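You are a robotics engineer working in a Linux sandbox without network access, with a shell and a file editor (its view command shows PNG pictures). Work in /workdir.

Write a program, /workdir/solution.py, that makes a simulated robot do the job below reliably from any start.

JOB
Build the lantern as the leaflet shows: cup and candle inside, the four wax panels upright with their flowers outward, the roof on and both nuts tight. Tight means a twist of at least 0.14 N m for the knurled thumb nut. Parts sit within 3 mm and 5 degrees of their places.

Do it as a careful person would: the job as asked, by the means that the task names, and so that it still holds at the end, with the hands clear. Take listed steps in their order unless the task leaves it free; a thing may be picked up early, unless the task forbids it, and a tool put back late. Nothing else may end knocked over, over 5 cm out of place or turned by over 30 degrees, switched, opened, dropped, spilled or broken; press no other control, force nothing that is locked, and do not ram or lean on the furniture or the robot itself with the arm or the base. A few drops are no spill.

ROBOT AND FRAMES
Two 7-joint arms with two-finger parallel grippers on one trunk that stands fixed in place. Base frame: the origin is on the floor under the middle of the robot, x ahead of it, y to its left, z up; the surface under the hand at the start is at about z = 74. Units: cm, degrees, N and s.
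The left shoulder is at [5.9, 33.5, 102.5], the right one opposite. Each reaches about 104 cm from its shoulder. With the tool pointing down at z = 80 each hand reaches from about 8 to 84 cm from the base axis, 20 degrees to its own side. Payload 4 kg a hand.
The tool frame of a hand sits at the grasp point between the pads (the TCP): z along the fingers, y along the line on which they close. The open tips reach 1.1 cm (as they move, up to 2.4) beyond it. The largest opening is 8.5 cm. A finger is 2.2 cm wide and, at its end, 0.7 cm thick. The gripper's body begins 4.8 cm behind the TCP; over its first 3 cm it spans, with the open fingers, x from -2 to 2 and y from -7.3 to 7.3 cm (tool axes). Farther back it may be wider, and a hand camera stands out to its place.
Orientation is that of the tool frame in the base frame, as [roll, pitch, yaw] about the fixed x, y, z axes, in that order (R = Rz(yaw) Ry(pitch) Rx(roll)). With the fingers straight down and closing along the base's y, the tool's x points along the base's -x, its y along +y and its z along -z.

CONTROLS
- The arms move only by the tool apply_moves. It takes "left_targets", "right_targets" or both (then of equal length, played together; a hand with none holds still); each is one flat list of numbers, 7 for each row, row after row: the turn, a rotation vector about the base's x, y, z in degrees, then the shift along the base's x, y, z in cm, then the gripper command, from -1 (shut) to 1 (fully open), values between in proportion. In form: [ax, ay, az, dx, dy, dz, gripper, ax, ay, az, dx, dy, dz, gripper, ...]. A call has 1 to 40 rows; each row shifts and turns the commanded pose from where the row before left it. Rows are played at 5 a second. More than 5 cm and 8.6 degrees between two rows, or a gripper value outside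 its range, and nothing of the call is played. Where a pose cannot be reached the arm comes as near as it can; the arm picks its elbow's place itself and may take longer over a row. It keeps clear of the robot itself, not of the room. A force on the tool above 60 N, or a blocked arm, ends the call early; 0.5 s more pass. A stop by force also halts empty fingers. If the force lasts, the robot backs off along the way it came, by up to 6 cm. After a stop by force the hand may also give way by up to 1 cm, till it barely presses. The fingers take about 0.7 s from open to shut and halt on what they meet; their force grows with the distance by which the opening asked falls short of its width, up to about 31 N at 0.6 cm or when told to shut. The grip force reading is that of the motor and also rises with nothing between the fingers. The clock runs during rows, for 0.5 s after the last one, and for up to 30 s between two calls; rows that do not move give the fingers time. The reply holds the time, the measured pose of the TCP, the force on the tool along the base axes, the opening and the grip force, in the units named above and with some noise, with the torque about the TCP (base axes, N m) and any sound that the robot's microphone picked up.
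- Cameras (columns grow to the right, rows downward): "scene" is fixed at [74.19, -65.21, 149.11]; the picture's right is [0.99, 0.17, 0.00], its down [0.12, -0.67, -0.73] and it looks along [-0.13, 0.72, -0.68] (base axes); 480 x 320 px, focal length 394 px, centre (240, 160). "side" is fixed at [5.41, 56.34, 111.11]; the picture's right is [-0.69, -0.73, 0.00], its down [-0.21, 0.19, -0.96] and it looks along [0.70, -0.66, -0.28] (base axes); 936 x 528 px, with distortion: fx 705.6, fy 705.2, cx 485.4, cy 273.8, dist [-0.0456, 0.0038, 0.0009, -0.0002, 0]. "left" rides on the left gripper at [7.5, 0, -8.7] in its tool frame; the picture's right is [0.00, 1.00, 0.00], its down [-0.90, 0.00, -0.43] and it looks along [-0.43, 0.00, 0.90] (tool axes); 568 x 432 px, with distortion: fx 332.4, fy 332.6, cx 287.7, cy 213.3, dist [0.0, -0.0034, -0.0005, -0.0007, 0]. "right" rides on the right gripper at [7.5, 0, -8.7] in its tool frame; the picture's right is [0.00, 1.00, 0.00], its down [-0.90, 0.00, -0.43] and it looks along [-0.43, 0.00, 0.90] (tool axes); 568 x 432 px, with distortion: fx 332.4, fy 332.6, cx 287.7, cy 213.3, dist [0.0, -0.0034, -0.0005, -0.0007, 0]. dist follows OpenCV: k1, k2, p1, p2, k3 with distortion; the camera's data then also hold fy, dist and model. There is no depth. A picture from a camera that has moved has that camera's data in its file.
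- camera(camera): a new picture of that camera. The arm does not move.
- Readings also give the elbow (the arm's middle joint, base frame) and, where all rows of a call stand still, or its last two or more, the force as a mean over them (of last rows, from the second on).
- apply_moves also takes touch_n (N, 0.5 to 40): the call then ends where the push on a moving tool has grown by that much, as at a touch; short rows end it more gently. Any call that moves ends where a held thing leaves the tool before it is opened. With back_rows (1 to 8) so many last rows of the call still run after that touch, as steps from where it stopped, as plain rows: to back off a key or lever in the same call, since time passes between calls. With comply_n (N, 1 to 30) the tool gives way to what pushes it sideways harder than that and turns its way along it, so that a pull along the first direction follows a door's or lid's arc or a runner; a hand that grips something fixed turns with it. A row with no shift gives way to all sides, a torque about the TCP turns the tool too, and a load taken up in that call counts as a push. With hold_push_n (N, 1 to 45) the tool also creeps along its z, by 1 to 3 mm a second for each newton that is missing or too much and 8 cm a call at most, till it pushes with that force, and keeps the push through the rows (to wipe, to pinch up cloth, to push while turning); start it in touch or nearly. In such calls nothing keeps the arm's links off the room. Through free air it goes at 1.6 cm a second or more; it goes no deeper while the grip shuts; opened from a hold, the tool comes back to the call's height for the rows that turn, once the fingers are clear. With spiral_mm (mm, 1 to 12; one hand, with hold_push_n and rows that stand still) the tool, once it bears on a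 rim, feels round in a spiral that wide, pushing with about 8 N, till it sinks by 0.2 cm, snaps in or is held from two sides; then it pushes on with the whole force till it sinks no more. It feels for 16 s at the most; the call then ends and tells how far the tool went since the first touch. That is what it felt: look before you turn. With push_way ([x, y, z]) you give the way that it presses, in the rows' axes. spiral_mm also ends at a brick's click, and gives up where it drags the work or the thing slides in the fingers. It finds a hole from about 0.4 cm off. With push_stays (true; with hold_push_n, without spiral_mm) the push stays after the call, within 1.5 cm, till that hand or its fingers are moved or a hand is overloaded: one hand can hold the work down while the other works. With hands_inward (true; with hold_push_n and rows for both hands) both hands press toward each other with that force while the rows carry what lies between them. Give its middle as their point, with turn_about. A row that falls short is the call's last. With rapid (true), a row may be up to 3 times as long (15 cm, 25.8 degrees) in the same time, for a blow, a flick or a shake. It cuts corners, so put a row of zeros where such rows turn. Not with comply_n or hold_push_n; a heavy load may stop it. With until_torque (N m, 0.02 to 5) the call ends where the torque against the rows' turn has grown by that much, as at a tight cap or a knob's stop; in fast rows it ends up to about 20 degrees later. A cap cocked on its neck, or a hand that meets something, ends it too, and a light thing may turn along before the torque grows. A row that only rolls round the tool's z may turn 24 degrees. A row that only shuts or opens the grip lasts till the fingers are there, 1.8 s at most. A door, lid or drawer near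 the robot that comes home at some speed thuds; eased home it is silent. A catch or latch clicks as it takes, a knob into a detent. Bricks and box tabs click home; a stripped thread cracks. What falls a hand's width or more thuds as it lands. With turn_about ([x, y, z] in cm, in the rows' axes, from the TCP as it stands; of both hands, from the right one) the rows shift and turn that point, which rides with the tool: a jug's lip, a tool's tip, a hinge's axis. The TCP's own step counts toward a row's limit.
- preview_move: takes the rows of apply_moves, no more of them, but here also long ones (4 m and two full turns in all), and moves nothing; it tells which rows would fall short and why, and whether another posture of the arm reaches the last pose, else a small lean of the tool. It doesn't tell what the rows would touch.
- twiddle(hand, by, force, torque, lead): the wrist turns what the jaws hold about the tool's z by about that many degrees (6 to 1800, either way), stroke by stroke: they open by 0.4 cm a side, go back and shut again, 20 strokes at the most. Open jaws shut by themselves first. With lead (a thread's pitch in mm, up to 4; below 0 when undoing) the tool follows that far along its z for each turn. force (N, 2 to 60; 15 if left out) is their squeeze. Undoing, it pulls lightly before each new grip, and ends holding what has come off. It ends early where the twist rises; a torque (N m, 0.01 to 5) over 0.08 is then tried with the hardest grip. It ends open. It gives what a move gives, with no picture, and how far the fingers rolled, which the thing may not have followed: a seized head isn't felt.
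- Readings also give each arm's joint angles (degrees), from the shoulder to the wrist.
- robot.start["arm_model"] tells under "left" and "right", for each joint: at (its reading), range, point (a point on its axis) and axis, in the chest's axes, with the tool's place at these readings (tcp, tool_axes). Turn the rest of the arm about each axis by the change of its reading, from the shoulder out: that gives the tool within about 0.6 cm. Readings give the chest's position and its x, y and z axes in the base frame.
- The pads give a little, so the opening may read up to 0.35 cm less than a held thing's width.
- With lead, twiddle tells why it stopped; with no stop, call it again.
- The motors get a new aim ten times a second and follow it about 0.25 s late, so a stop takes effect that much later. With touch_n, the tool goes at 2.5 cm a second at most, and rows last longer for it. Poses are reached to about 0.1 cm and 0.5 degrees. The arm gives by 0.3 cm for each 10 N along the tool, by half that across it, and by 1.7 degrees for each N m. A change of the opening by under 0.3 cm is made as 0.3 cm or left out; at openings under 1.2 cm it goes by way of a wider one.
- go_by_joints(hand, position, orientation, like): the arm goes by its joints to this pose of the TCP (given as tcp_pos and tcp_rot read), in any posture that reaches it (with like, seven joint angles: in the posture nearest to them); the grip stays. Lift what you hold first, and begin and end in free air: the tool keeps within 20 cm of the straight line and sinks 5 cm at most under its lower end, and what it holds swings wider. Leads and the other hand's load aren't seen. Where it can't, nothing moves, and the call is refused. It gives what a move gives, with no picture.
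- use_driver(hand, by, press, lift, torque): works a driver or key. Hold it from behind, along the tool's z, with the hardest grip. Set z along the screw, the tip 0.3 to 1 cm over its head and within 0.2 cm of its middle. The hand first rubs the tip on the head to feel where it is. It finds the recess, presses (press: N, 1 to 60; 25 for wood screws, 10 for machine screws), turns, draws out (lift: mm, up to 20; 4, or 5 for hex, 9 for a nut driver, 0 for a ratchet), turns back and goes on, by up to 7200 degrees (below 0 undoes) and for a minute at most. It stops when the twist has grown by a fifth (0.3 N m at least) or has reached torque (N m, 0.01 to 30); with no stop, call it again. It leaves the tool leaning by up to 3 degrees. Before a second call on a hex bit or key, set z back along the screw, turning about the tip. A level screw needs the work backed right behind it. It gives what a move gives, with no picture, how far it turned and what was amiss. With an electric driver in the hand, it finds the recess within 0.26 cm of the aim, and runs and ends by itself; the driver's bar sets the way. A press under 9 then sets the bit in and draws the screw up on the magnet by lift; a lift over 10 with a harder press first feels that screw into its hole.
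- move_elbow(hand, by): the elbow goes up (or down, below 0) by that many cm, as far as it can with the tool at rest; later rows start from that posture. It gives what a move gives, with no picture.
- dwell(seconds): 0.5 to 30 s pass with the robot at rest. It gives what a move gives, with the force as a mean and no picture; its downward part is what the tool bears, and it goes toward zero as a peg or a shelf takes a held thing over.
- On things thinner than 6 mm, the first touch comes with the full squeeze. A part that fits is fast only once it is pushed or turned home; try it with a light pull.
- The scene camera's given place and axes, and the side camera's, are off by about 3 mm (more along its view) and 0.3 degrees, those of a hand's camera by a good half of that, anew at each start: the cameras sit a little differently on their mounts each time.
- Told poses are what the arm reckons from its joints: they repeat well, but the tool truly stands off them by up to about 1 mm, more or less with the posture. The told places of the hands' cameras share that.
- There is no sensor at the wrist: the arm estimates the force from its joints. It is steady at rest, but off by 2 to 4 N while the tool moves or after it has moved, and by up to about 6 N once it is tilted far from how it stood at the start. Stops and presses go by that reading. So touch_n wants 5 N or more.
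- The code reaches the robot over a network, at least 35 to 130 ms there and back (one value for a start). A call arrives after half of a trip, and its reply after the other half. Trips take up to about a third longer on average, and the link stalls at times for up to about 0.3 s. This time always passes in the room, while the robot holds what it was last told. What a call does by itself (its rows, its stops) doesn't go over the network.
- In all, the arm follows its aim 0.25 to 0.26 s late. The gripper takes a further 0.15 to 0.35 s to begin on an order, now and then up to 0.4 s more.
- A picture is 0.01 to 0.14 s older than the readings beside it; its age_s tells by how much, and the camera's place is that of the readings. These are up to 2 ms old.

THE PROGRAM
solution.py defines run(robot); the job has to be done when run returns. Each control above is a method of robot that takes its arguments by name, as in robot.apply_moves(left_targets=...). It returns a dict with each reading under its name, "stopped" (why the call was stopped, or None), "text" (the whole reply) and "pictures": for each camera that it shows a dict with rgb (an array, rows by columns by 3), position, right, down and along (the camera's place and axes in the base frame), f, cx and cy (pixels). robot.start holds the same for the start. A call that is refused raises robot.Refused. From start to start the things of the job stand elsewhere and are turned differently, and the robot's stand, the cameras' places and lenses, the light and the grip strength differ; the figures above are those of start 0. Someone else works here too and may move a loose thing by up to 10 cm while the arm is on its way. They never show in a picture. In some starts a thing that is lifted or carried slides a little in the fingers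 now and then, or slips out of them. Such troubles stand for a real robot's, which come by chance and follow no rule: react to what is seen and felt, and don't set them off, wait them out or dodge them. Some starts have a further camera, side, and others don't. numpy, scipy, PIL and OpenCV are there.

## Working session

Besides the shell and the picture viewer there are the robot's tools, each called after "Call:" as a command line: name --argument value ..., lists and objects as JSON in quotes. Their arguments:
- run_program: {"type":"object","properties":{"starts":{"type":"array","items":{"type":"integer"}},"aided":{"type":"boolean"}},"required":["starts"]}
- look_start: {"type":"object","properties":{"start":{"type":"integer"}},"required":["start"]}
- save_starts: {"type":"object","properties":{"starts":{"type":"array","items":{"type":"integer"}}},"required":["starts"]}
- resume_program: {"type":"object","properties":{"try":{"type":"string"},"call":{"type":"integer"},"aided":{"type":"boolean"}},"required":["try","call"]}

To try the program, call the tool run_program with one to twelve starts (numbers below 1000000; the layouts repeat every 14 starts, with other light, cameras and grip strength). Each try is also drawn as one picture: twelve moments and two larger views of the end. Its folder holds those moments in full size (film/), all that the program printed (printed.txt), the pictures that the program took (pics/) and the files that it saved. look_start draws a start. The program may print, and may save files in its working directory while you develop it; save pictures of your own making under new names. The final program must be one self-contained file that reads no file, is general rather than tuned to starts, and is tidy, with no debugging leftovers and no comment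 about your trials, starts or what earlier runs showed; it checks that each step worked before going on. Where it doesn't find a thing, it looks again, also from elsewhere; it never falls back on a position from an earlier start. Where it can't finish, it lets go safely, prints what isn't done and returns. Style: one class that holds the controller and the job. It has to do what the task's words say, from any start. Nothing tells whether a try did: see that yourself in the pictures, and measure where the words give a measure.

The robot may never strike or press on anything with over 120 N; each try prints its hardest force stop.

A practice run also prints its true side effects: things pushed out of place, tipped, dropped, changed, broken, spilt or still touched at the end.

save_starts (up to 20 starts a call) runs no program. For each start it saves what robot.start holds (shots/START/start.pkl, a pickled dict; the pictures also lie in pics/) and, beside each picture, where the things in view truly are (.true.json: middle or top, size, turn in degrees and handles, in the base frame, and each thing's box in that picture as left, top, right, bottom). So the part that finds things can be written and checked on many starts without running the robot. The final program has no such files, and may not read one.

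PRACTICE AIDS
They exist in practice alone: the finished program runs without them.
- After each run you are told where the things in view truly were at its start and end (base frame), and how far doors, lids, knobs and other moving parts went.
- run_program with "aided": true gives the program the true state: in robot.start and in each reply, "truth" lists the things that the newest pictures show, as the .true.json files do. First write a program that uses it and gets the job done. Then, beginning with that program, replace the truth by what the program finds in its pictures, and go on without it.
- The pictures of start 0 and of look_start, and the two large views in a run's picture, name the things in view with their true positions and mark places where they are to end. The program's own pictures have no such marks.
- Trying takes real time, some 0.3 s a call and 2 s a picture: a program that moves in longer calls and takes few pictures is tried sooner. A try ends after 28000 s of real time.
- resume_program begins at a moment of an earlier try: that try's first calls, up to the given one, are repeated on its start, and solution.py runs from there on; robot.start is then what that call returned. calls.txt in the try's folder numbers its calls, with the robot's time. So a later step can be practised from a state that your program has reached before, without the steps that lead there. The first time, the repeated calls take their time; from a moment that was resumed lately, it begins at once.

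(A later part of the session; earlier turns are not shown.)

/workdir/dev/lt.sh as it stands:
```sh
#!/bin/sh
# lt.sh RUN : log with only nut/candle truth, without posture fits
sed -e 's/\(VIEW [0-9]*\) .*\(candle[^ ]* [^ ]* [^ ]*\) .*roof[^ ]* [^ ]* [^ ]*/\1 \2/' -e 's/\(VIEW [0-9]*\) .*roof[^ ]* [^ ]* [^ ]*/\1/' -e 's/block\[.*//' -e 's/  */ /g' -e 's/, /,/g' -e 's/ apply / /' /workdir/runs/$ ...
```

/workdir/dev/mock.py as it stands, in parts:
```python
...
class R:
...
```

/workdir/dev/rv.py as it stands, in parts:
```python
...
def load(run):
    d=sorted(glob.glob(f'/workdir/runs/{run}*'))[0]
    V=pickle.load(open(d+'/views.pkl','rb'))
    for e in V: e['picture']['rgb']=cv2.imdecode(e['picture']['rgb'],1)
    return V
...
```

```bash
cd /workdir; cat runs/020_start245/printed.txt | tail -20; ls runs/020_start245; cat dev/exp_tip.py; sed -n 1,80p dev/mock.py
```

```text
Setback: the panel 3 slipped out of the fingers.
Setback: the nut 2 slipped out of the fingers.
The lantern is built.
calls.txt
film
film.png
log.txt
pics
printed.txt
solution.py
views.pkl


def _knock(b, name, part):
    """dev: tips a part the wrong way, to make a fallen one"""
    k = kind_of(name); K = KINDS[k]
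    length = {'nut': 2.06, 'candle': 3.6, 'toppled nut': 1.7}[k]; height = {'nut': 1.7, 'candle': 4.2, 'toppled nut': 2.06}[k]
    T0 = b.things.pop(name).local
    T = T0 @ pose(turn=180 * UP) if K.period else pose(T0[:3, 3], _RNG.uniform(-180, 180) * UP)
    KINDS['fake'] = Record(shape=moved(K.shape, pose(turn=(180 if K.period else 0) * UP)), height=K.height, period=360, radius=K.radius, probes=K.probes,
                           tipped=pose((length / 2, 0, height / 2), (0, -90, 0)))
    PARTS['fake'] = part
    b.record('fake', T)
    b.tip('fake')


def _build(self):
    global _RNG
    _RNG = np.random.default_rng(int(self.readings['left_tcp_pos'][0] * 100))
    self.survey(); self.ready_frame()
    want = [list(NUTS)]; self.next_parts = lambda: want[0]; self.origin['nut'] = self.origin['candle'] = None
    def step(label, f):
        for _ in range(3):
            try: f(); break
            except Trouble as t:
                print(label, 'trouble', t); self.empty_hands(); self.survey()
        self.survey(); print(label, [n for n in self.things if kind_of(want[0][0]) in n])
    def up():
        for n in list(self.things):
            if 'ed ' in n: self.tip(n)
    def over():
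        name = next((n for n in self.things if 'toppled' in n), None)
        if name: _knock(self, name, PARTS['toppled nut'])
    step('lay', lambda: _knock(self, min((n for n in NUTS if n in self.things), key=lambda n: self.where(n)[0, 3]), Record(width=2.08, tips=0.45, top=1.3, holds=[(0, 0)], headings=(0, 180))))
    step('over', over); step('up', up); step('up', up)
    want[0] = ['candle']
    step('lay', lambda: _knock(self, 'candle', Record(width=3.6, tips=1.2, top=3.0, holds=[(0, 0)], headings=(0, 180))))
    step('up', up)
LanternBuilder.build = _build
"""offline kinematic test of the planner: no physics, no pictures"""
from rv import *
import time
LAY=pickle.load(open('/workdir/dev/layouts.pkl','rb')); TAB=pickle.load(open('/workdir/dev/tables.pkl','rb'))
STARTS={n:{k:v for k,v in pickle.load(open(f'/workdir/shots/{n}/start.pkl','rb')).items() if k!='pictures'} for n in range(14)}
class R:
    class Refused(Exception): pass
class Mock(LanternBuilder):
    def __init__(s,n,rng):
        r=R(); r.start=STARTS[n]
        super().__init__(r); s.log=[]; s.T={h:s.home[h] for h in HANDS}; s.n=n; s.w={h:8.5 for h in HANDS}; s.warn={}; s.target=None
        for h in HANDS: s.readings[h+'_joint angles']=[0]*7
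        nuts=iter(NUTS)
        for k,c,y in LAY[n]:
            T=pose((*c[:2],74),y*UP)
            if k=='leaflet': T=T@pose((0,-9.4,0))
            if k=='panel': continue
            s.record(next(nuts) if k=='nut' else k,T)
        for name,y in zip(PANELS,SLOTS): s.record(name,s.where('block')@pose((0,y,SLOT_FLOOR),180*rng.integers(2)*UP),'block')
        if n in TAB: s.table=TAB[n]['table']
        else: s.table=ConvexHull(put(s.where('leaflet'),at_height(box(-33,35,-46,14),0))[:,:2]).equations
        s.mount={h:np.eye(4) for h in HANDS}
    def tool(s,h): return s.T[h]
    def opening(s,h): return s.w[h]
    def note(s,key,val):
        key=f'{key}@{s.target}'; s.warn[key]=min(s.warn.get(key,99),round(float(val),1))
    def order(s,control,**k):
        if control!='apply_moves': return 'torque'
        h='left' if 'left_targets' in k else 'right'; rows=np.reshape(k[h+'_targets'],(-1,7)); load=s.load(h)
        skip=[n for n in s.things if n==load or (n==s.target and not load)]
        obs={n:moved(KINDS[kind_of(n)].shape,s.where(n)) for n in s.things if n not in skip}; allobs=joined(*obs.values())
        for r in rows:
            if norm(r[:3])>8.6 or norm(r[3:6])>5: s.note('ROW',-norm(r[3:6]))
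            T=s.T[h].copy(); T[:3,:3]=pose(turn=r[:3])[:3,:3]@T[:3,:3]; T[:3,3]+=r[3:6]; s.T[h]=T
            sg=1 if h=='right' else -1; J=s.readings[h+'_joint angles']; j=J[6]*sg; J[6]=sg*(j+wrap(s.spin(h,T)-j))
            if abs(J[6])>172: s.note('J7',-abs(J[6]))
            w=(r[6]+1)/2*8.5
            s.w[h]=PARTS[kind_of(s.target)].width if w==0 else w
            d=norm(s.to_wrist(h,T))
            if d>73.2: s.note('far',-d)
            if d<33: s.note('near',d)
            if norm(T[:2,3]-s.T[other_hand(h)][:2,3])<17: s.note('hands',norm(T[:2,3]-s.T[other_hand(h)][:2,3]))
            if s.clearance(T,s.w[h],allobs)<0.5:
                for n,o in obs.items():
                    c=s.clearance(T,s.w[h],o)
                    if c<(0.5 if n=='leaflet' else -0.3): s.note('hit '+n,c)
            B=hand_balls(s.w[h]); low=np.min(put(T,B[:,:3])[:,2]-B[:,3])-74
            if low<-0.35: s.note('table',low)
            if load and 'leaflet' in obs:
                c=distance(obs['leaflet'],put(s.where(load),footprint(kind_of(load)))).min()
                if c<0.5: s.note('load-leaflet',c)
    def look(s,h): return None
    def sight(s,*a): return True
    def face_panel(s,*a): return True
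    def check_load(s,*a): pass
    def sight_stud(s,*a): pass
    def survey(s):
        s.target='survey'; s.park_both()
        for hand,places in LOOKOUTS[0].items():
            s.park(other_hand(hand)); s.set_fingers(hand,FULL_OPENING)
            for reach,angle,lean in places:
                s.travel(hand,downward((*(s.shoulder[hand]+reach*toward(angle))[:2],HIGH),angle,lean),HIGH)
    def calibrate(s,h): s.target='cal'; s.look_around(h,s.where('frame')); s.calibrated.add(h)
    def park(s,h):
        if norm(s.tool(h)[:3,3]-s.home[h][:3,3])>1: s.travel(h,s.home[h])
    def pick(s,h,name,grip):
        s.target=name; s.log.append(f'{name}:{h[0]}'); super().pick(h,name,grip)
    def set_down(s,h,goal,lift):
        s.log.append(f'->{goal[:2,3].round()}l{lift:.0f}'); super().set_down(h,goal,lift)
    def seat(s,h,carrier,seat):
        super().seat(h,carrier,seat); s.log.append(f's{s.strain(h,s.T[h]):.0f}')
    def find_holes(s,h):
        if np.random.rand()<.5: s.record('roof',s.where('roof')@pose(turn=90*UP),h)
    def tighten(s,h): return True
    def job(s,event=None):
        s.survey(); s.ready_frame(); k=0
        while s.next_parts():
            if event: event(s)
            s.install(s.next_parts()); k+=1
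            if k>25: raise Trouble('loop')
```

```bash
cd /workdir; dev/lt.sh 020_start245 | awk '/nut 2 slipped/{f=1} f' | grep -v "apply\|#[0-9]* [lr] n" | cut -c1-170 | head -110
```

```text
 ! seat: the nut 2 slipped out of the fingers
 ! install: the nut 2 slipped out of the fingers
 > survey
 #313 VIEW 70 candle[64.4,11.5,77.8]y54 nut[69.3,25.3,75.1]y4t90 nut[65.2,18.0,83.8]y119 
 #315 VIEW 71 candle[64.4,11.5,77.8]y54 nut[69.3,25.3,75.1]y4t90 nut[65.2,18.0,83.8]y119 leaflet[94.0,29.1,87.3]y-49 
 #319 VIEW 72 candle[64.4,11.5,77.8]y54 nut[69.3,25.3,75.1]y4t90 nut[65.2,18.0,83.8]y119 
 #321 VIEW 73 candle[64.4,11.5,77.8]y54 nut[69.3,25.3,75.1]y4t90 nut[65.2,18.0,83.8]y119 
 > find_dropped 4 recs nut 2
 #324 VIEW 74 candle[64.4,11.5,77.8]y54 nut[69.3,25.3,75.1]y4t90 nut[65.2,18.0,83.8]y119 
 #326 VIEW 75 candle[64.4,11.5,77.8]y54 nut[69.3,25.3,75.1]y4t90 nut[65.2,18.0,83.8]y119 
 #328 VIEW 76 candle[64.4,11.5,77.8]y54 nut[69.3,25.3,75.1]y4t90 nut[65.2,18.0,83.8]y119 
 POSTURE toppled nut sup 0.74 <[69.25 25.41 74. ] y94.6 t0.0>
 < find_dropped True
 > ready_frame
 > tip toppled nut 2
 > shift toppled nut 2 <itertools.chain object at 0x7f04c658c8e0>
 > pick left toppled nut 2 <[69.28 25.01 76.75] y94.6 t0.0>
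 #331 VIEW 77 candle[64.4,11.5,77.8]y54 nut[69.3,25.3,75.1]y4t90 nut[65.2,18.0,83.8]y119 
 fit toppled nut sup 0.80 n 65 d [-0.02 -0.04 0. ] r [-0. -0. 0.79] -> <[69.23 25.37 74. ] y95.4 t0.0>
 #333 VIEW 78 candle[64.4,11.5,77.8]y54 nut[69.3,25.3,75.1]y4t90 nut[65.2,18.0,83.8]y119 
 fit toppled nut sup 0.88 n 63 d [ 0.01 -0.03 0. ] r [-0. -0. -1.01] -> <[69.24 25.34 74. ] y94.4 t0.0>
 > set_down left <[65. 36. 74.] y49.6 t0.0> 1.50
 > let_go left toppled nut 2
 > survey
 #345 VIEW 79 candle[64.4,11.5,77.8]y54 nut[65.3,35.8,75.1]y-41t90 nut[65.2,18.0,83.8]y119 
 #347 VIEW 80 candle[64.4,11.5,77.8]y54 nut[65.3,35.8,75.1]y-41t90 nut[65.2,18.0,83.8]y119 leaflet[94.0,29.1,87.3]y-49 
 #350 VIEW 81 candle[64.4,11.5,77.8]y54 nut[65.3,35.8,75.1]y-41t90 nut[65.2,18.0,83.8]y119 
 #352 VIEW 82 candle[64.4,11.5,77.8]y54 nut[65.3,35.8,75.1]y-41t90 nut[65.2,18.0,83.8]y119 
 > find_dropped 4 recs nut 2
 #355 VIEW 83 candle[64.4,11.5,77.8]y54 nut[65.3,35.8,75.1]y-41t90 nut[65.2,18.0,83.8]y119 
 #357 VIEW 84 candle[64.4,11.5,77.8]y54 nut[65.3,35.8,75.1]y-41t90 nut[65.2,18.0,83.8]y119 
 #359 VIEW 85 candle[64.4,11.5,77.8]y54 nut[65.3,35.8,75.1]y-41t90 nut[65.2,18.0,83.8]y119 
 POSTURE toppled nut sup 0.67 <[65.25 35.88 74. ] y47.1 t0.0>
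 < find_dropped True
 > ready_frame
 > tip toppled nut 2
 > shift toppled nut 2 <itertools.chain object at 0x7f04c3f379d0>
 > pick left toppled nut 2 <[64.15 34.69 76.3 ] y47.1 t55.0>
 #362 VIEW 86 candle[64.4,11.5,77.8]y54 nut[65.3,35.8,75.1]y-41t90 nut[65.2,18.0,83.8]y119 
 fit toppled nut sup 0.71 n 60 d [0.04 0.06 0. ] r [-0. 0. 0.76] -> <[65.29 35.94 74. ] y47.9 t0.0>
 #364 VIEW 87 candle[64.4,11.5,77.8]y54 nut[65.3,35.8,75.1]y-41t90 nut[65.2,18.0,83.8]y119 
 fit toppled nut sup 0.66 n 63 d [ 0. -0.01 0. ] r [-0. 0. -0.05] -> <[65.3 35.92 74. ] y47.9 t0.0>
 > set_down left <[65.04 34.97 74.85] y92.1 t90.0> 14.80
 > let_go left toppled nut 2
 > survey
 #376 VIEW 88 candle[64.4,11.5,77.8]y54 nut[65.0,36.0,74.8]y47 nut[65.2,18.0,83.8]y119 
 #378 VIEW 89 candle[64.4,11.5,77.8]y54 nut[65.0,36.0,74.8]y47 nut[65.2,18.0,83.8]y119 leaflet[94.0,29.1,87.3]y-49 
 #380 go_by l n0 t824.2 p[47.12,33.49,104.0] r[180.0,0.0,-0.1] F[1.6,-1.1,-1.0] w8.51 g0.1 J3,7 -2.1,0.5 
 #382 VIEW 90 candle[64.4,11.5,77.8]y54 nut[65.0,36.0,74.8]y47 nut[65.2,18.0,83.8]y119 
 #384 VIEW 91 candle[64.4,11.5,77.8]y54 nut[65.0,36.0,74.8]y47 nut[65.2,18.0,83.8]y119 
 > find_dropped 4 recs nut 2
 #387 VIEW 92 candle[64.4,11.5,77.8]y54 nut[65.0,36.0,74.8]y47 nut[65.2,18.0,83.8]y119 
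 #389 VIEW 93 candle[64.4,11.5,77.8]y54 nut[65.0,36.0,74.8]y47 nut[65.2,18.0,83.8]y119 
 #391 VIEW 94 candle[64.4,11.5,77.8]y54 nut[65.0,36.0,74.8]y47 nut[65.2,18.0,83.8]y119 
 POSTURE nut sup 0.83 <[64.97 36.07 74. ] y-0.0 t0.0>
 < find_dropped True
 > ready_frame
 > install ['nut 2']
 > pick left nut 2 <[64.97 36.07 76.89] y-0.0 t0.0>
 #394 VIEW 95 candle[64.4,11.5,77.8]y54 nut[65.0,36.0,74.8]y47 nut[65.2,18.0,83.8]y119 
 fit nut sup 0.92 n 56 d [ 0. -0. 0.] r [-0. 0. -0.] -> <[64.97 36.07 74. ] y-0.0 t0.0>
 #396 VIEW 96 candle[64.4,11.5,77.8]y54 nut[65.0,36.0,74.8]y47 nut[65.2,18.0,83.8]y119 
 fit nut sup 0.90 n 58 d [-0.01 0. 0. ] r [-0. 0. -0.] -> <[64.96 36.07 74. ] y-0.0 t0.0>
 > seat left frame <[4.6 4.6 9.6] y90.0 t0.0>
 #402 VIEW 97 candle[64.4,11.5,77.8]y54 nut[63.7,5.1,86.9]y-5 nut[65.2,18.0,83.8]y119 
 fit nut sup 0.73 n 94 d [-0. -0. 0.04] r [ 0. -0. -0.] -> <[63.65 5.07 86.14] y-52.0 t0.2>
 fit nut sup 0.73 n 94 d [-0. -0. 0.64] r [ 0. -0. -0.] -> <[63.65 5.07 86.14] y-52.0 t0.2>
 fit nut sup 0.73 n 94 d [-0.01 -0. 1.24] r [ 0. -0. -0.] -> <[63.65 5.07 86.14] y-52.0 t0.2>
 fit nut sup 0.69 n 97 d [-0.02 0.03 0. ] r [ 0.45 0.3 -0. ] -> <[63.63 5.1 86.1 ] y-52.0 t0.7>
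 fit other sup 0.87 n 20 d [-0.08 -0.12 -0. ] r [ 0. -0. -0.] -> <[63.55 5.11 74. ] y-142.2 t0.0>
 > tighten left
 #408 twidd l n0 t932.3 p[63.53,5.1,86.19] r[-179.6,-0.2,157.6] F[1.7,0.0,-1.4] w3.15 g0.1 J3,7 -37.9,160.4 
 TEXT fingers rolled: 870.0 | strokes: 6
 #409 twidd l n0 t1003.3 p[63.65,5.03,85.99] r[179.7,0.0,156.8] F[2.2,0.2,-0.9] w3.15 g0.0 J3,7 -37.0,160.9 
 TEXT fingers rolled: 900.0 | strokes: 6
 #410 twidd l n0 t1053.0 p[63.6,5.05,85.89] r[-179.6,-0.1,-4.6] F[1.1,-1.2,-1.2] w3.15 g0.0 J3,7 3.7,-19.8 the twist at the wrist rose to the torque asked for 
 TEXT fingers rolled: 399.0 | strokes: 5 | stopped: the twist at the wrist rose to the torque asked for
 #411 twidd l n0 t1064.3 p[63.6,5.06,85.9] r[-179.8,-0.1,-13.3] F[1.4,-1.2,-0.6] w3.15 g0.0 J3,7 1.6,-11.9 the twist at the wrist rose to the torque asked for 
 TEXT fingers rolled: 2.0 | strokes: 2 | stopped: the twist at the wrist rose to the torque asked for
 < tighten True
 > let_go left nut 2
 > inspect left nut 2 <[4.6 4.6 9. ] y0.0 t0.0>
 #414 VIEW 98 candle[64.5,11.4,77.8]y54 nut[63.6,5.1,83.8]y-28 nut[65.2,18.0,83.8]y119 
 #416 VIEW 99 candle[64.5,11.4,77.8]y54 nut[63.6,5.1,83.8]y-28 nut[65.2,18.0,83.8]y119 
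 fit nut sup 0.92 n 105 d [ 0.02 -0.12 0.07] r [ 0.65 -0.28 0. ] -> <[63.67 5.08 83.07] y-142.0 t0.7>
 fit nut sup 0.92 n 105 d [ 0.02 -0.12 -0.52] r [ 0.66 -0.34 0. ] -> <[63.67 5.08 83.08] y-142.0 t0.7>
 fit nut sup 0.92 n 106 d [ 0.03 -0.12 -1.12] r [ 0.69 -0.33 0. ] -> <[63.67 5.08 83.08] y-142.0 t0.8>
 INSPECT nut 2 [0.06 0.11 0.08] [-0.34 0.68 -0. ]
FINAL frame[64.4,11.5,79.0]y-142 cup[64.5,11.5,76.0]y125 candle[64.5,11.4,77.8]y54 panel[61.0,8.8,79.0]y-52 panel[67.1,8.0,79.0]y38 panel[61.8,15.0,79.0]y-142 panel[67.9,
END ['cup','candle','panel 4','panel 3','panel 2','panel 1','roof','nut 1','nut 2'] cpu 33.804518425999994 {'frame': '<[64.44 11.66 74. ] y-142.0 t0.0>','cup': '<[64.44 1
```

View /workdir/runs/020_start245/film.png

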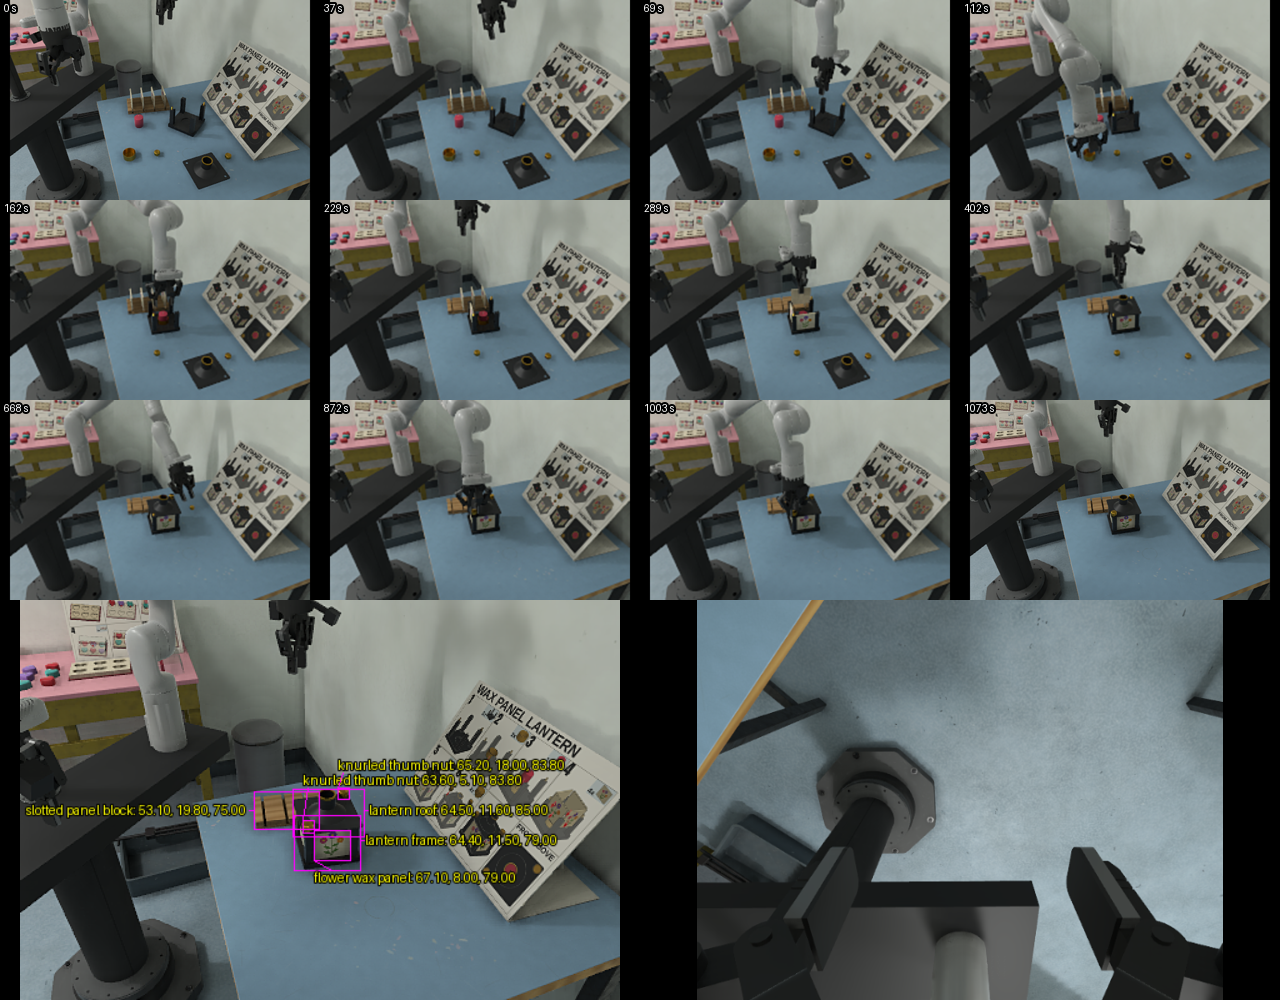

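```bash
cd /workdir; for d in runs/01[2-9]* runs/020*; do f=$d/log.txt; [ -f $f ] || continue; grep -n "slipped out" $f | grep -v "install\|shift\|ready_frame\|! tip" | while IFS=: read n rest; do echo "$d $rest"; sed -n "$((n-3)),$((n-1))p" $f | cut -c1-330 | sed 's/  */ /g' | grep -v fit; done; done 2>/dev/null | head -90; grep -h "VIEW 0 " runs/0[12]*/log.txt | grep -o "panel[^ ]* [^ ]* [^ ]*" | grep -c "t[0-9]"
```

```text
runs/014_start210   ! seat: the panel 2 slipped out of the fingers
 #305 apply l n1 t515.4 p[57.07, 23.49, 92.67] r[-179.6, -1.8, -39.1] F[1.2, -0.5, -1.8] w0.48 g36.7 J3,7 -11.4,23.4 L<[57.19 23.42 84.41] y-39.1 t0.2>
 #306 apply l n15 t517.0 p[57.09, 23.52, 89.97] r[-179.6, -1.8, -39.1] F[1.5, -0.8, -0.1] w0.0 g32.5 J3,7 -11.2,23.1 stopped in row 6 (left hand): the held thing left the tool; the commanded pose is now the measured one L<[57.21 23.45 81.71] y-39.1 t0.2>
runs/014_start210   ! put_back: the panel 2 slipped out of the fingers
 #305 apply l n1 t515.4 p[57.07, 23.49, 92.67] r[-179.6, -1.8, -39.1] F[1.2, -0.5, -1.8] w0.48 g36.7 J3,7 -11.4,23.4 L<[57.19 23.42 84.41] y-39.1 t0.2>
 #306 apply l n15 t517.0 p[57.09, 23.52, 89.97] r[-179.6, -1.8, -39.1] F[1.5, -0.8, -0.1] w0.0 g32.5 J3,7 -11.2,23.1 stopped in row 6 (left hand): the held thing left the tool; the commanded pose is now the measured one L<[57.21 23.45 81.71] y-39.1 t0.2>
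 ! seat: the panel 2 slipped out of the fingers
runs/014_start211   ! seat: the panel 4 slipped out of the fingers
 #90 apply l n1 t158.5 p[45.73, 6.58, 82.01] r[180.0, 0.0, -36.8] F[0.5, -0.8, 0.3] w0.52 g22.4 J3,7 -11.3,-5.4 
 > seat left frame <[0. 4.4 1.4] y180.0 t0.0>
 #91 apply l n12 t160.4 p[48.02, 3.64, 93.4] r[-179.9, 0.2, -38.7] F[-1.1, -0.1, -0.2] w0.0 g20.3 J3,7 -13.3,-2.8 stopped in row 7 (left hand): the held thing left the tool; the commanded pose is now the measured one L<[48. 3.67 85.99] y-38.9 t0.2>
runs/014_start215   ! seat: the panel 3 slipped out of the fingers
 #111 apply r n1 t175.2 p[46.32, 7.48, 81.95] r[-179.8, -0.3, 117.2] F[0.3, -0.4, 1.0] w0.48 g39.8 J3,7 -28.9,54.2 
 > seat right frame <[ 0. -4.4 1.4] y0.0 t0.0>
 #112 apply r n24 t176.6 p[46.3, 7.38, 91.27] r[-179.8, -0.3, 117.1] F[0.9, -1.0, -0.7] w0.0 g34.8 J3,7 -31.2,56.9 stopped in row 5 (right hand): the held thing left the tool; the commanded pose is now the measured one L<[46.33 7.32 83.92] y-62.8 t0.0>
runs/014_start217   ! seat: the panel 4 slipped out of the fingers
 #94 apply l n1 t166.7 p[47.19, 15.62, 82.08] r[179.9, -0.2, -54.5] F[-1.1, 0.7, 3.3] w0.48 g39.7 J3,7 -15.2,19.8 
 > seat left frame <[ 4.4 -0. 1.4] y90.0 t0.0>
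 #95 apply l n13 t168.0 p[47.18, 15.64, 92.07] r[-180.0, -0.4, -54.5] F[0.2, 2.1, -0.5] w0.0 g34.2 J3,7 -18.1,23.0 stopped in row 5 (left hand): the held thing left the tool; the commanded pose is now the measured one L<[47.18 15.66 84.59] y-54.7 t0.2>
runs/015_start220   ! seat: the panel 4 slipped out of the fingers
 #101 apply l n1 t168.8 p[51.69, 19.24, 81.63] r[180.0, 0.1, -57.2] F[-0.5, -2.1, -0.6] w0.48 g26.4 J3,7 -12.9,30.2 
 > seat left frame <[0. 4.4 1.4] y180.0 t0.0>
 #102 apply l n11 t170.3 p[51.7, 19.23, 90.99] r[180.0, 0.0, -57.1] F[-1.1, -1.2, -0.5] w0.0 g21.2 J3,7 -15.0,32.5 stopped in row 5 (left hand): the held thing left the tool; the commanded pose is now the measured one L<[51.71 19.21 83.96] y-57.1 t0.1>
runs/015_start226   ! seat: the panel 1 slipped out of the fingers
 > seat right frame <[ 0. -4.4 1.4] y0.0 t0.0>
 #152 apply r n31 t260.5 p[49.49, 13.0, 93.05] r[-179.8, 0.1, 127.1] F[-1.7, 1.2, -1.9] w0.0 g29.0 J3,7 -28.7,69.5 stopped in row 7 (right hand): the held thing left the tool; the commanded pose is now the measured one L<[49.49 12.97 85.97] y-52.9 t0.2>
 TEXT heard: thud
runs/015_start226   ! seat: the nut 2 slipped out of the fingers
 > seat left frame <[4.6 4.6 9.6] y180.0 t0.0>
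 #250 apply l n18 t406.2 p[58.6, 24.25, 92.23] r[-179.8, -0.1, -4.2] F[0.8, 0.5, -1.1] w0.0 g29.0 J3,7 2.8,-3.8 stopped in row 8 (left hand): the held thing left the tool; the commanded pose is now the measured one L<[58.57 24.26 89.34] y-4.4 t0.2>
 TEXT heard: thud
runs/015_start227   ! seat: the panel 3 slipped out of the fingers
 #132 apply r n1 t239.1 p[51.6, 14.3, 81.62] r[179.8, -0.1, -27.9] F[1.5, -0.7, 0.6] w0.48 g35.3 J3,7 0.7,-73.6 
 > seat right frame <[-4.4 0. 1.4] y-90.0 t0.0>
 #133 apply r n15 t240.6 p[51.6, 14.19, 90.93] r[179.8, -0.1, -27.9] F[-0.1, 0.8, 1.1] w0.0 g30.0 J3,7 1.0,-73.5 stopped in row 5 (right hand): the held thing left the tool; the commanded pose is now the measured one L<[51.64 14.14 83.91] y-27.9 t0.2>
runs/015_start227   ! seat: the panel 2 slipped out of the fingers
 #178 apply l n1 t315.4 p[53.88, 18.46, 81.58] r[179.6, 0.1, -27.6] F[0.7, 2.8, 1.1] w0.48 g35.0 J3,7 -11.3,2.9 
 > seat left frame <[ 4.4 -0. 1.4] y90.0 t0.0>
 #179 apply l n23 t316.9 p[53.87, 18.5, 91.54] r[179.6, 0.1, -27.6] F[-0.4, 1.4, 1.7] w0.0 g27.8 J3,7 -12.8,4.6 stopped in row 5 (left hand): the held thing left the tool; the commanded pose is now the measured one L<[53.85 18.45 84.56] y-27.6 t0.4>
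runs/015_start227   ! set_down: the roof slipped out of the fingers
 #247 apply r n1 t433.5 p[79.09, -13.18, 78.7] r[-179.8, -10.3, 11.2] F[0.7, -0.3, 2.0] w3.28 g37.3 J3,7 -0.9,-4.6 
 > set_down right <[ 70. -15. 74.] y71.4 t0.0> 1.50
 #248 apply r n6 t435.2 p[69.78, -15.03, 80.23] r[-180.0, -10.0, 11.7] F[0.2, -1.6, -0.4] w0.0 g20.0 J3,7 -1.3,-5.8 stopped in row 6 (right hand): the held thing left the tool; the commanded pose is now the measured one L<[ 69.94 -15. 75.53] y71.7 t0.3>
runs/015_start228   ! set_down: the frame slipped out of the fingers
 #36 apply l n1 t75.0 p[60.78, 7.59, 82.2] r[179.9, 0.3, -52.4] F[-0.4, -0.1, 2.0] w1.6 g22.9 J3,7 -14.0,19.5 
 > set_down left <[63. 10. 74.] y127.5 t0.0> 1.50
 #37 apply l n5 t76.3 p[56.83, 10.74, 83.73] r[-179.6, 0.0, -52.4] F[0.7, 0.1, 1.8] w0.0 g18.3 J3,7 -14.5,19.3 stopped in row 5 (left hand): the held thing left the tool; the commanded pose is now the measured one L<[63.04 9.98 75.58] y127.6 t0.5>
runs/015_start229   ! set_down: the cup slipped out of the fingers
 #27 apply r n1 t55.8 p[74.55, -13.48, 77.13] r[179.9, -9.9, 14.8] F[-0.4, 0.0, 2.7] w4.4 g30.6 J3,7 -8.9,-6.1 
 > set_down right <[ 70. -15. 74.] y-0.0 t0.0> 1.50
 #28 apply r n5 t57.6 p[69.82, -15.13, 78.63] r[-180.0, -10.0, 15.3] F[-0.7, -1.0, 2.6] w1.76 g2.1 J3,7 -10.5,-7.9 stopped in row 5 (right hand): the held thing left the tool; the commanded pose is now the measured one L<[ 70.04 -15.07 75.5 ] y0.3 t0.1>
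runs/015_start229   ! seat: the nut 1 slipped out of the fingers
 > seat right frame <[-4.6 -4.6 9.6] y180.0 t0.0>
 #255 apply r n17 t576.2 p[57.69, -21.71, 92.16] r[179.9, -0.4, 29.5] F[0.0, 1.3, -0.8] w0.0 g24.6 J3,7 -7.3,13.6 stopped in row 8 (right hand): the held thing left the tool; the commanded pose is now the measured one L<[ 57.75 -21.68 89.3 ] y29.5 t0.5>
 TEXT heard: thud
runs/017_start5   ! set_down: the fake slipped out of the fingers
 #34 apply l n1 t75.0 p[36.46, -2.24, 76.9] r[179.9, 0.3, -10.1] F[0.0, 0.9, 0.8] w2.08 g32.1 J3,7 -13.0,-51.5 
 > set_down left <[62. 29. 74.] y35.0 t0.0> 9.30
 #35 apply l n18 t76.4 p[38.13, -0.17, 86.18] r[179.7, 0.1, -7.1] F[-1.2, 0.9, 1.7] w0.0 g25.8 J3,7 -16.2,-48.8 stopped in row 5 (left hand): the held thing left the tool; the commanded pose is now the measured one L<[38.15 -0.19 83.28] y-7.1 t0.4>
runs/017_start5   ! stand_up: the fake slipped out of the fingers
 #35 apply l n18 t76.4 p[38.13, -0.17, 86.18] r[179.7, 0.1, -7.1] F[-1.2, 0.9, 1.7] w0.0 g25.8 J3,7 -16.2,-48.8 stopped in row 5 (left hand): the held thing left the tool; the commanded pose is now the measured one L<[38.15 -0.19 83.28] y-7.1 t0.4>
 ! set_down: the fake slipped out of the fingers
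 ! shift: the fake slipped out of the fingers
runs/017_start5   ! set_down: the fake slipped out of the fingers
 #113 apply l n8 t247.2 p[56.05, -21.83, 87.99] r[179.9, -35.9, 8.6] F[-1.4, 2.7, -0.7] w2.08 g31.3 J3,7 3.4,-84.1 L<[ 56.7 -21.74 85.2 ] y8.5 t19.1>
 TEXT left hand out of reach, approached as far as the arm can: row 1 (row 1: the arm would meet the other arm; short by 0.4 cm and 0.0 degrees)
 #114 apply l n28 t251.1 p[56.2, -21.69, 79.76] r[178.7, -50.5, -4.5] F[-0.6, 2.9, -0.1] w0.0 g25.3 J3,7 22.0,-112.3 stopped in row 17 (left hand): the held thing left the tool; the commanded pose is now the measured one L<[ 57.53 -21.85 77.23] y-5.6 t4.6>
runs/017_start5   ! put_back: the fake slipped out of the fingers
 TEXT left hand out of reach, approached as far as the arm can: row 1 (row 1: the arm would meet the other arm; short by 0.4 cm and 0.0 degrees)
 #114 apply l n28 t251.1 p[56.2, -21.69, 79.76] r[178.7, -50.5, -4.5] F[-0.6, 2.9, -0.1] w0.0 g25.3 J3,7 22.0,-112.3 stopped in row 17 (left hand): the held thing left the tool; the commanded pose is now the measured one L<[ 57.53 -21.85 77.23] y-5.6 t4.6>
 ! set_down: the fake slipped out of the fingers
runs/017_start5     raise Trouble(f'the {name} slipped out of the fingers')
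 return self.play(hand, rows, touch_n=force)
 ~~~~~~~~~^^^^^^^^^^^^^^^^^^^^^^^^^^^
 File "solution.py", line 721, in play
runs/017_start5 <run_path>.Trouble: the fake slipped out of the fingers
 ~~~~~~~~~^^^^^^^^^^^^^^^^^^^^^^^^^^^
 File "solution.py", line 721, in play
 raise Trouble(f'the {name} slipped out of the fingers')
runs/018_start8   ! set_down: the frame slipped out of the fingers
 #36 apply l n1 t77.5 p[62.31, 6.7, 82.12] r[-179.9, 0.1, -7.1] F[-0.5, -1.8, 1.7] w1.6 g26.5 J3,7 -10.7,-23.6 
 > set_down left <[58. 1. 74.] y82.9 t0.0> 1.50
 #37 apply l n6 t78.9 p[54.19, 5.99, 83.68] r[-179.9, -0.4, -6.9] F[0.3, 0.2, 0.0] w0.0 g21.2 J3,7 -10.6,-29.4 stopped in row 5 (left hand): the held thing left the tool; the commanded pose is now the measured one L<[58.14 1.09 75.59] y83.1 t0.5>
runs/018_start8     raise Trouble(f'the {name} slipped out of the fingers')
 + self.rows(hand, over, goal, 2.5) + self.still(hand))
 ^^^^^^^^^^^^^^^^^^^^^^^^^^^^^^^^^^^^^^^^^^^^^^^^^^^^^^
 File "solution.py", line 744, in play
runs/018_start8 <run_path>.Trouble: the frame slipped out of the fingers
 ^^^^^^^^^^^^^^^^^^^^^^^^^^^^^^^^^^^^^^^^^^^^^^^^^^^^^^
 File "solution.py", line 744, in play
0
```

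```bash
cd /workdir; sed -n 80,120p dev/mock.py; cat dev/mock2.py; cat dev/rv.py; python - <<'E'
import pickle,numpy as np
np.set_printoptions(suppress=True,linewidth=200,precision=0)
L=pickle.load(open('/workdir/dev/layouts.pkl','rb'))
for n in range(14):
    l=[x for x in L[n] if x[0]=='leaflet']
    if not l: print(n,'no leaflet'); continue
    _,c,y=l[0]; a=np.radians(y); R=np.array([[np.cos(a),np.sin(a)],[-np.sin(a),np.cos(a)]])
    f=lambda p:R@(np.array(p[:2])-c[:2])
    print(n,'leaf',np.array(c[:2]),round(y),'robot',f((0,0)),' '.join(f'{k[:3]}{f(p)}'+(f'y{yy-y:.0f}' if k=='block' else '') for k,p,yy in L[n] if k not in('leaflet','panel')))
E
```

```text
            if k>25: raise Trouble('loop')
        s.park_both()
def nudge(b,name,rng,far=10):
    for _ in range(200):
        d=rng.uniform(3,far)*toward(rng.uniform(0,360)); T=pose(d)@b.where(name)@pose(turn=rng.uniform(-20,20)*UP)
        pts=put(T,footprint(kind_of(name)) if name!='block' else at_height(square_ring(4.8,9.2,8),0))
        if np.max(pts[:,:2]@b.table[:,:2].T+b.table[:,2])>-1: continue
        if all(b.gaps(o,pts).min()>1.0 for o in b.carried_by(None) if o!=name):
            b.record(name,T); return T
def short(b): return ' '.join(b.log).replace('panel ','p').replace('nut ','n').replace('.','')
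if __name__=='__main__':
    rng=np.random.default_rng(0)
    for n in map(int,sys.argv[1:]) if sys.argv[1:] else range(14):
        b=Mock(n,rng); t=time.process_time()
        try: b.job(); r='ok'
        except Trouble as e: r=str(e)
        print(n,r,round(time.process_time()-t,1),short(b),b.warn)
from mock import *
rng=np.random.default_rng(int(sys.argv[1])); bad=0; N=int(sys.argv[2])
for k in range(N):
    n=k%14; b=Mock(n,rng); name=rng.choice(['cup','candle','roof','nut 1','nut 2','frame','block'],p=[.25,.25,.15,.1,.1,.075,.075]); st=[]
    def ev(s):
        if not st and (name in s.next_parts() or (name=='block' and 'panel 1' in s.next_parts())): st.append(nudge(s,name,rng))
    if name=='frame': st.append(nudge(b,name,rng))
    try: b.job(ev); r='ok'
    except Trouble as e: r=str(e)
    if r!='ok' or b.warn: bad+=1; print(n,name,st[0][:2,3].round() if st and st[0] is not None else None,r,short(b) if r!='ok' else '',b.warn,flush=True)
print('bad',bad,'of',N)
"""helpers to replay logged views"""
import sys,pickle,json,glob; sys.path.insert(0,'/workdir/dev')
import sol as S
from sol import *
from PIL import Image
np.set_printoptions(suppress=True,linewidth=170,precision=3)
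def load(run):
    d=sorted(glob.glob(f'/workdir/runs/{run}*'))[0]
    V=pickle.load(open(d+'/views.pkl','rb'))
    for e in V: e['picture']['rgb']=cv2.imdecode(e['picture']['rgb'],1)
    return V
def tool(e):
    h=e['hand']; T=pose(e['readings'][h+'_tcp_pos']); T[:3,:3]=Rotation.from_euler('xyz',e['readings'][h+'_tcp_rot'],degrees=True).as_matrix(); return T
def view(e,mount=None):
    return make_view(e['picture'],tool(e),e['mount'].get(e['hand'],np.eye(4)) if mount is None else mount,e['readings'][e['hand']+'_gripper_width'])
def shapes(e,*but): return [moved(KINDS[kind_of(n)].shape,T) for n,T in e['things'].items() if n not in but]
def overlay(v,items,z=2,gain=1.0):
    im=cv2.resize(np.clip(v.rgb*gain,0,255).astype(np.uint8),None,fx=z,fy=z,interpolation=cv2.INTER_CUBIC)
    for shape,around in items:
        l=outline(v,shape,around); e,f=find_edges(v,l,2)
        for p,q,ok in zip(l.pixels,e,f):
            cv2.circle(im,tuple(np.round(((p+.5)*z-.5)*16).astype(int)),16,(0,255,0) if ok and norm(p-q)<.8 else (255,0,0),-1,cv2.LINE_AA,4)
    return im
def crop(im,c,z,w,h):
    u,v=(np.array(c)*z).astype(int); im=np.pad(im,((h,h),(w,w),(0,0))); u=np.clip(u,0,im.shape[1]-2*w); v=np.clip(v,0,im.shape[0]-2*h)
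    return im[v+h-h//2:v+h+h//2,u+w-w//2:u+w+w//2]
def sheet(ims,nc,fn='/tmp/a.png',w=1500):
    while len(ims)%nc: ims.append(np.zeros_like(ims[0]))
    im=Image.fromarray(np.vstack([np.hstack(ims[i:i+nc]) for i in range(0,len(ims),nc)]))
    if im.width>w: im=im.resize((w,im.height*w//im.width),Image.LANCZOS)
    im.save(fn)
def raw(V,idx,nc=3,w=1500):
    ims=[]
    for i in idx:
        im=V[i]['picture']['rgb'].copy(); cv2.putText(im,str(i),(4,22),0,.8,(255,255,0),2); ims.append(im)
    sheet(ims,nc,w=w)
if __name__=='__main__':
    raw(load(sys.argv[1]),[int(a) for a in sys.argv[2].split(',')],int(sys.argv[3]) if len(sys.argv)>3 else 3)
0 leaf [81. 30.] -40 robot [-43. -75.] fra[  4. -25.] cup[ 18. -47.] can[ 25. -45.] roo[ 27. -28.] nut[  6. -40.] nut[ 18. -23.] blo[-14. -23.]y0
1 leaf [90. 14.] -42 robot [-57. -71.] fra[ -8. -21.] cup[  5. -38.] can[  6. -31.] roo[ 20. -24.] nut[ 13. -35.] nut[-12. -44.] blo[-28. -28.]y5
2 leaf [90. 17.] -41 robot [-57. -72.] fra[-15. -34.] cup[-22. -17.] can[ -6. -48.] roo[ -1. -28.] nut[-30. -12.] nut[-11. -25.] blo[-29. -37.]y2
3 leaf [84. 20.] -50 robot [-38. -77.] fra[  0. -31.] cup[ 30. -41.] can[  3. -20.] roo[ 23. -25.] nut[-20. -48.] nut[ -4. -46.] blo[-17. -26.]y22
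4 leaf [91. 24.] -43 robot [-50. -80.] fra[ -6. -29.] cup[  4. -41.] can[  7. -31.] roo[ 20. -21.] nut[ 18. -47.] nut[-14. -39.] blo[-25. -31.]y-5
5 leaf [86. 11.] -41 robot [-58. -65.] fra[-10. -30.] cup[  7. -26.] can[ 10. -19.] roo[ 17. -43.] nut[ -0. -43.] nut[-29. -42.] blo[-27. -26.]y-21
6 leaf [79. 19.] -45 robot [-42. -69.] fra[ -2. -25.] cup[ 32. -43.] can[  4. -37.] roo[ 18. -25.] nut[  6. -43.] nut[ 22. -39.] blo[-16. -24.]y8
7 leaf [94. 29.] -49 robot [-40. -90.] fra[ -3. -25.] cup[  8. -50.] can[ -8. -43.] roo[ 20. -27.] nut[ 17. -17.] nut[  9. -41.] blo[-20. -37.]y-6
8 leaf [89. 24.] -48 robot [-41. -82.] fra[  2. -32.] cup[-18. -47.] can[ 24. -44.] roo[ 18. -22.] nut[ -3. -20.] nut[-10. -29.] blo[-24. -31.]y5
9 leaf [80. 18.] -39 robot [-51. -64.] fra[ 11. -43.] cup[ -0. -32.] can[ -6. -20.] roo[ 16. -28.] nut[ -0. -24.] nut[ -6. -33.] blo[-23. -25.]y-34
10 leaf [87. 28.] -52 robot [-31. -85.] fra[  3. -24.] cup[  8. -36.] can[ 29. -41.] roo[ 27. -20.] nut[ -3. -46.] nut[ 15. -19.] blo[-14. -26.]y-6
11 leaf [77. 26.] -51 robot [-29. -76.] fra[ 10. -20.] cup[ 28. -19.] can[ 18. -40.] roo[ 39. -38.] nut[ 12. -36.] nut[ 21. -27.] blo[ -4. -39.]y15
12 leaf [81. 30.] -51 robot [-28. -82.] fra[ 16. -27.] cup[ 41. -26.] can[ 13. -44.] roo[ 32. -15.] nut[ 18. -47.] nut[ 30. -36.] blo[ -8. -28.]y15
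13 leaf [83. 24.] -50 robot [-34. -79.] fra[ 12. -45.] cup[ 18. -28.] can[  6. -33.] roo[ 30. -36.] nut[  2. -17.] nut[-23. -25.] blo[-10. -39.]y-6
```

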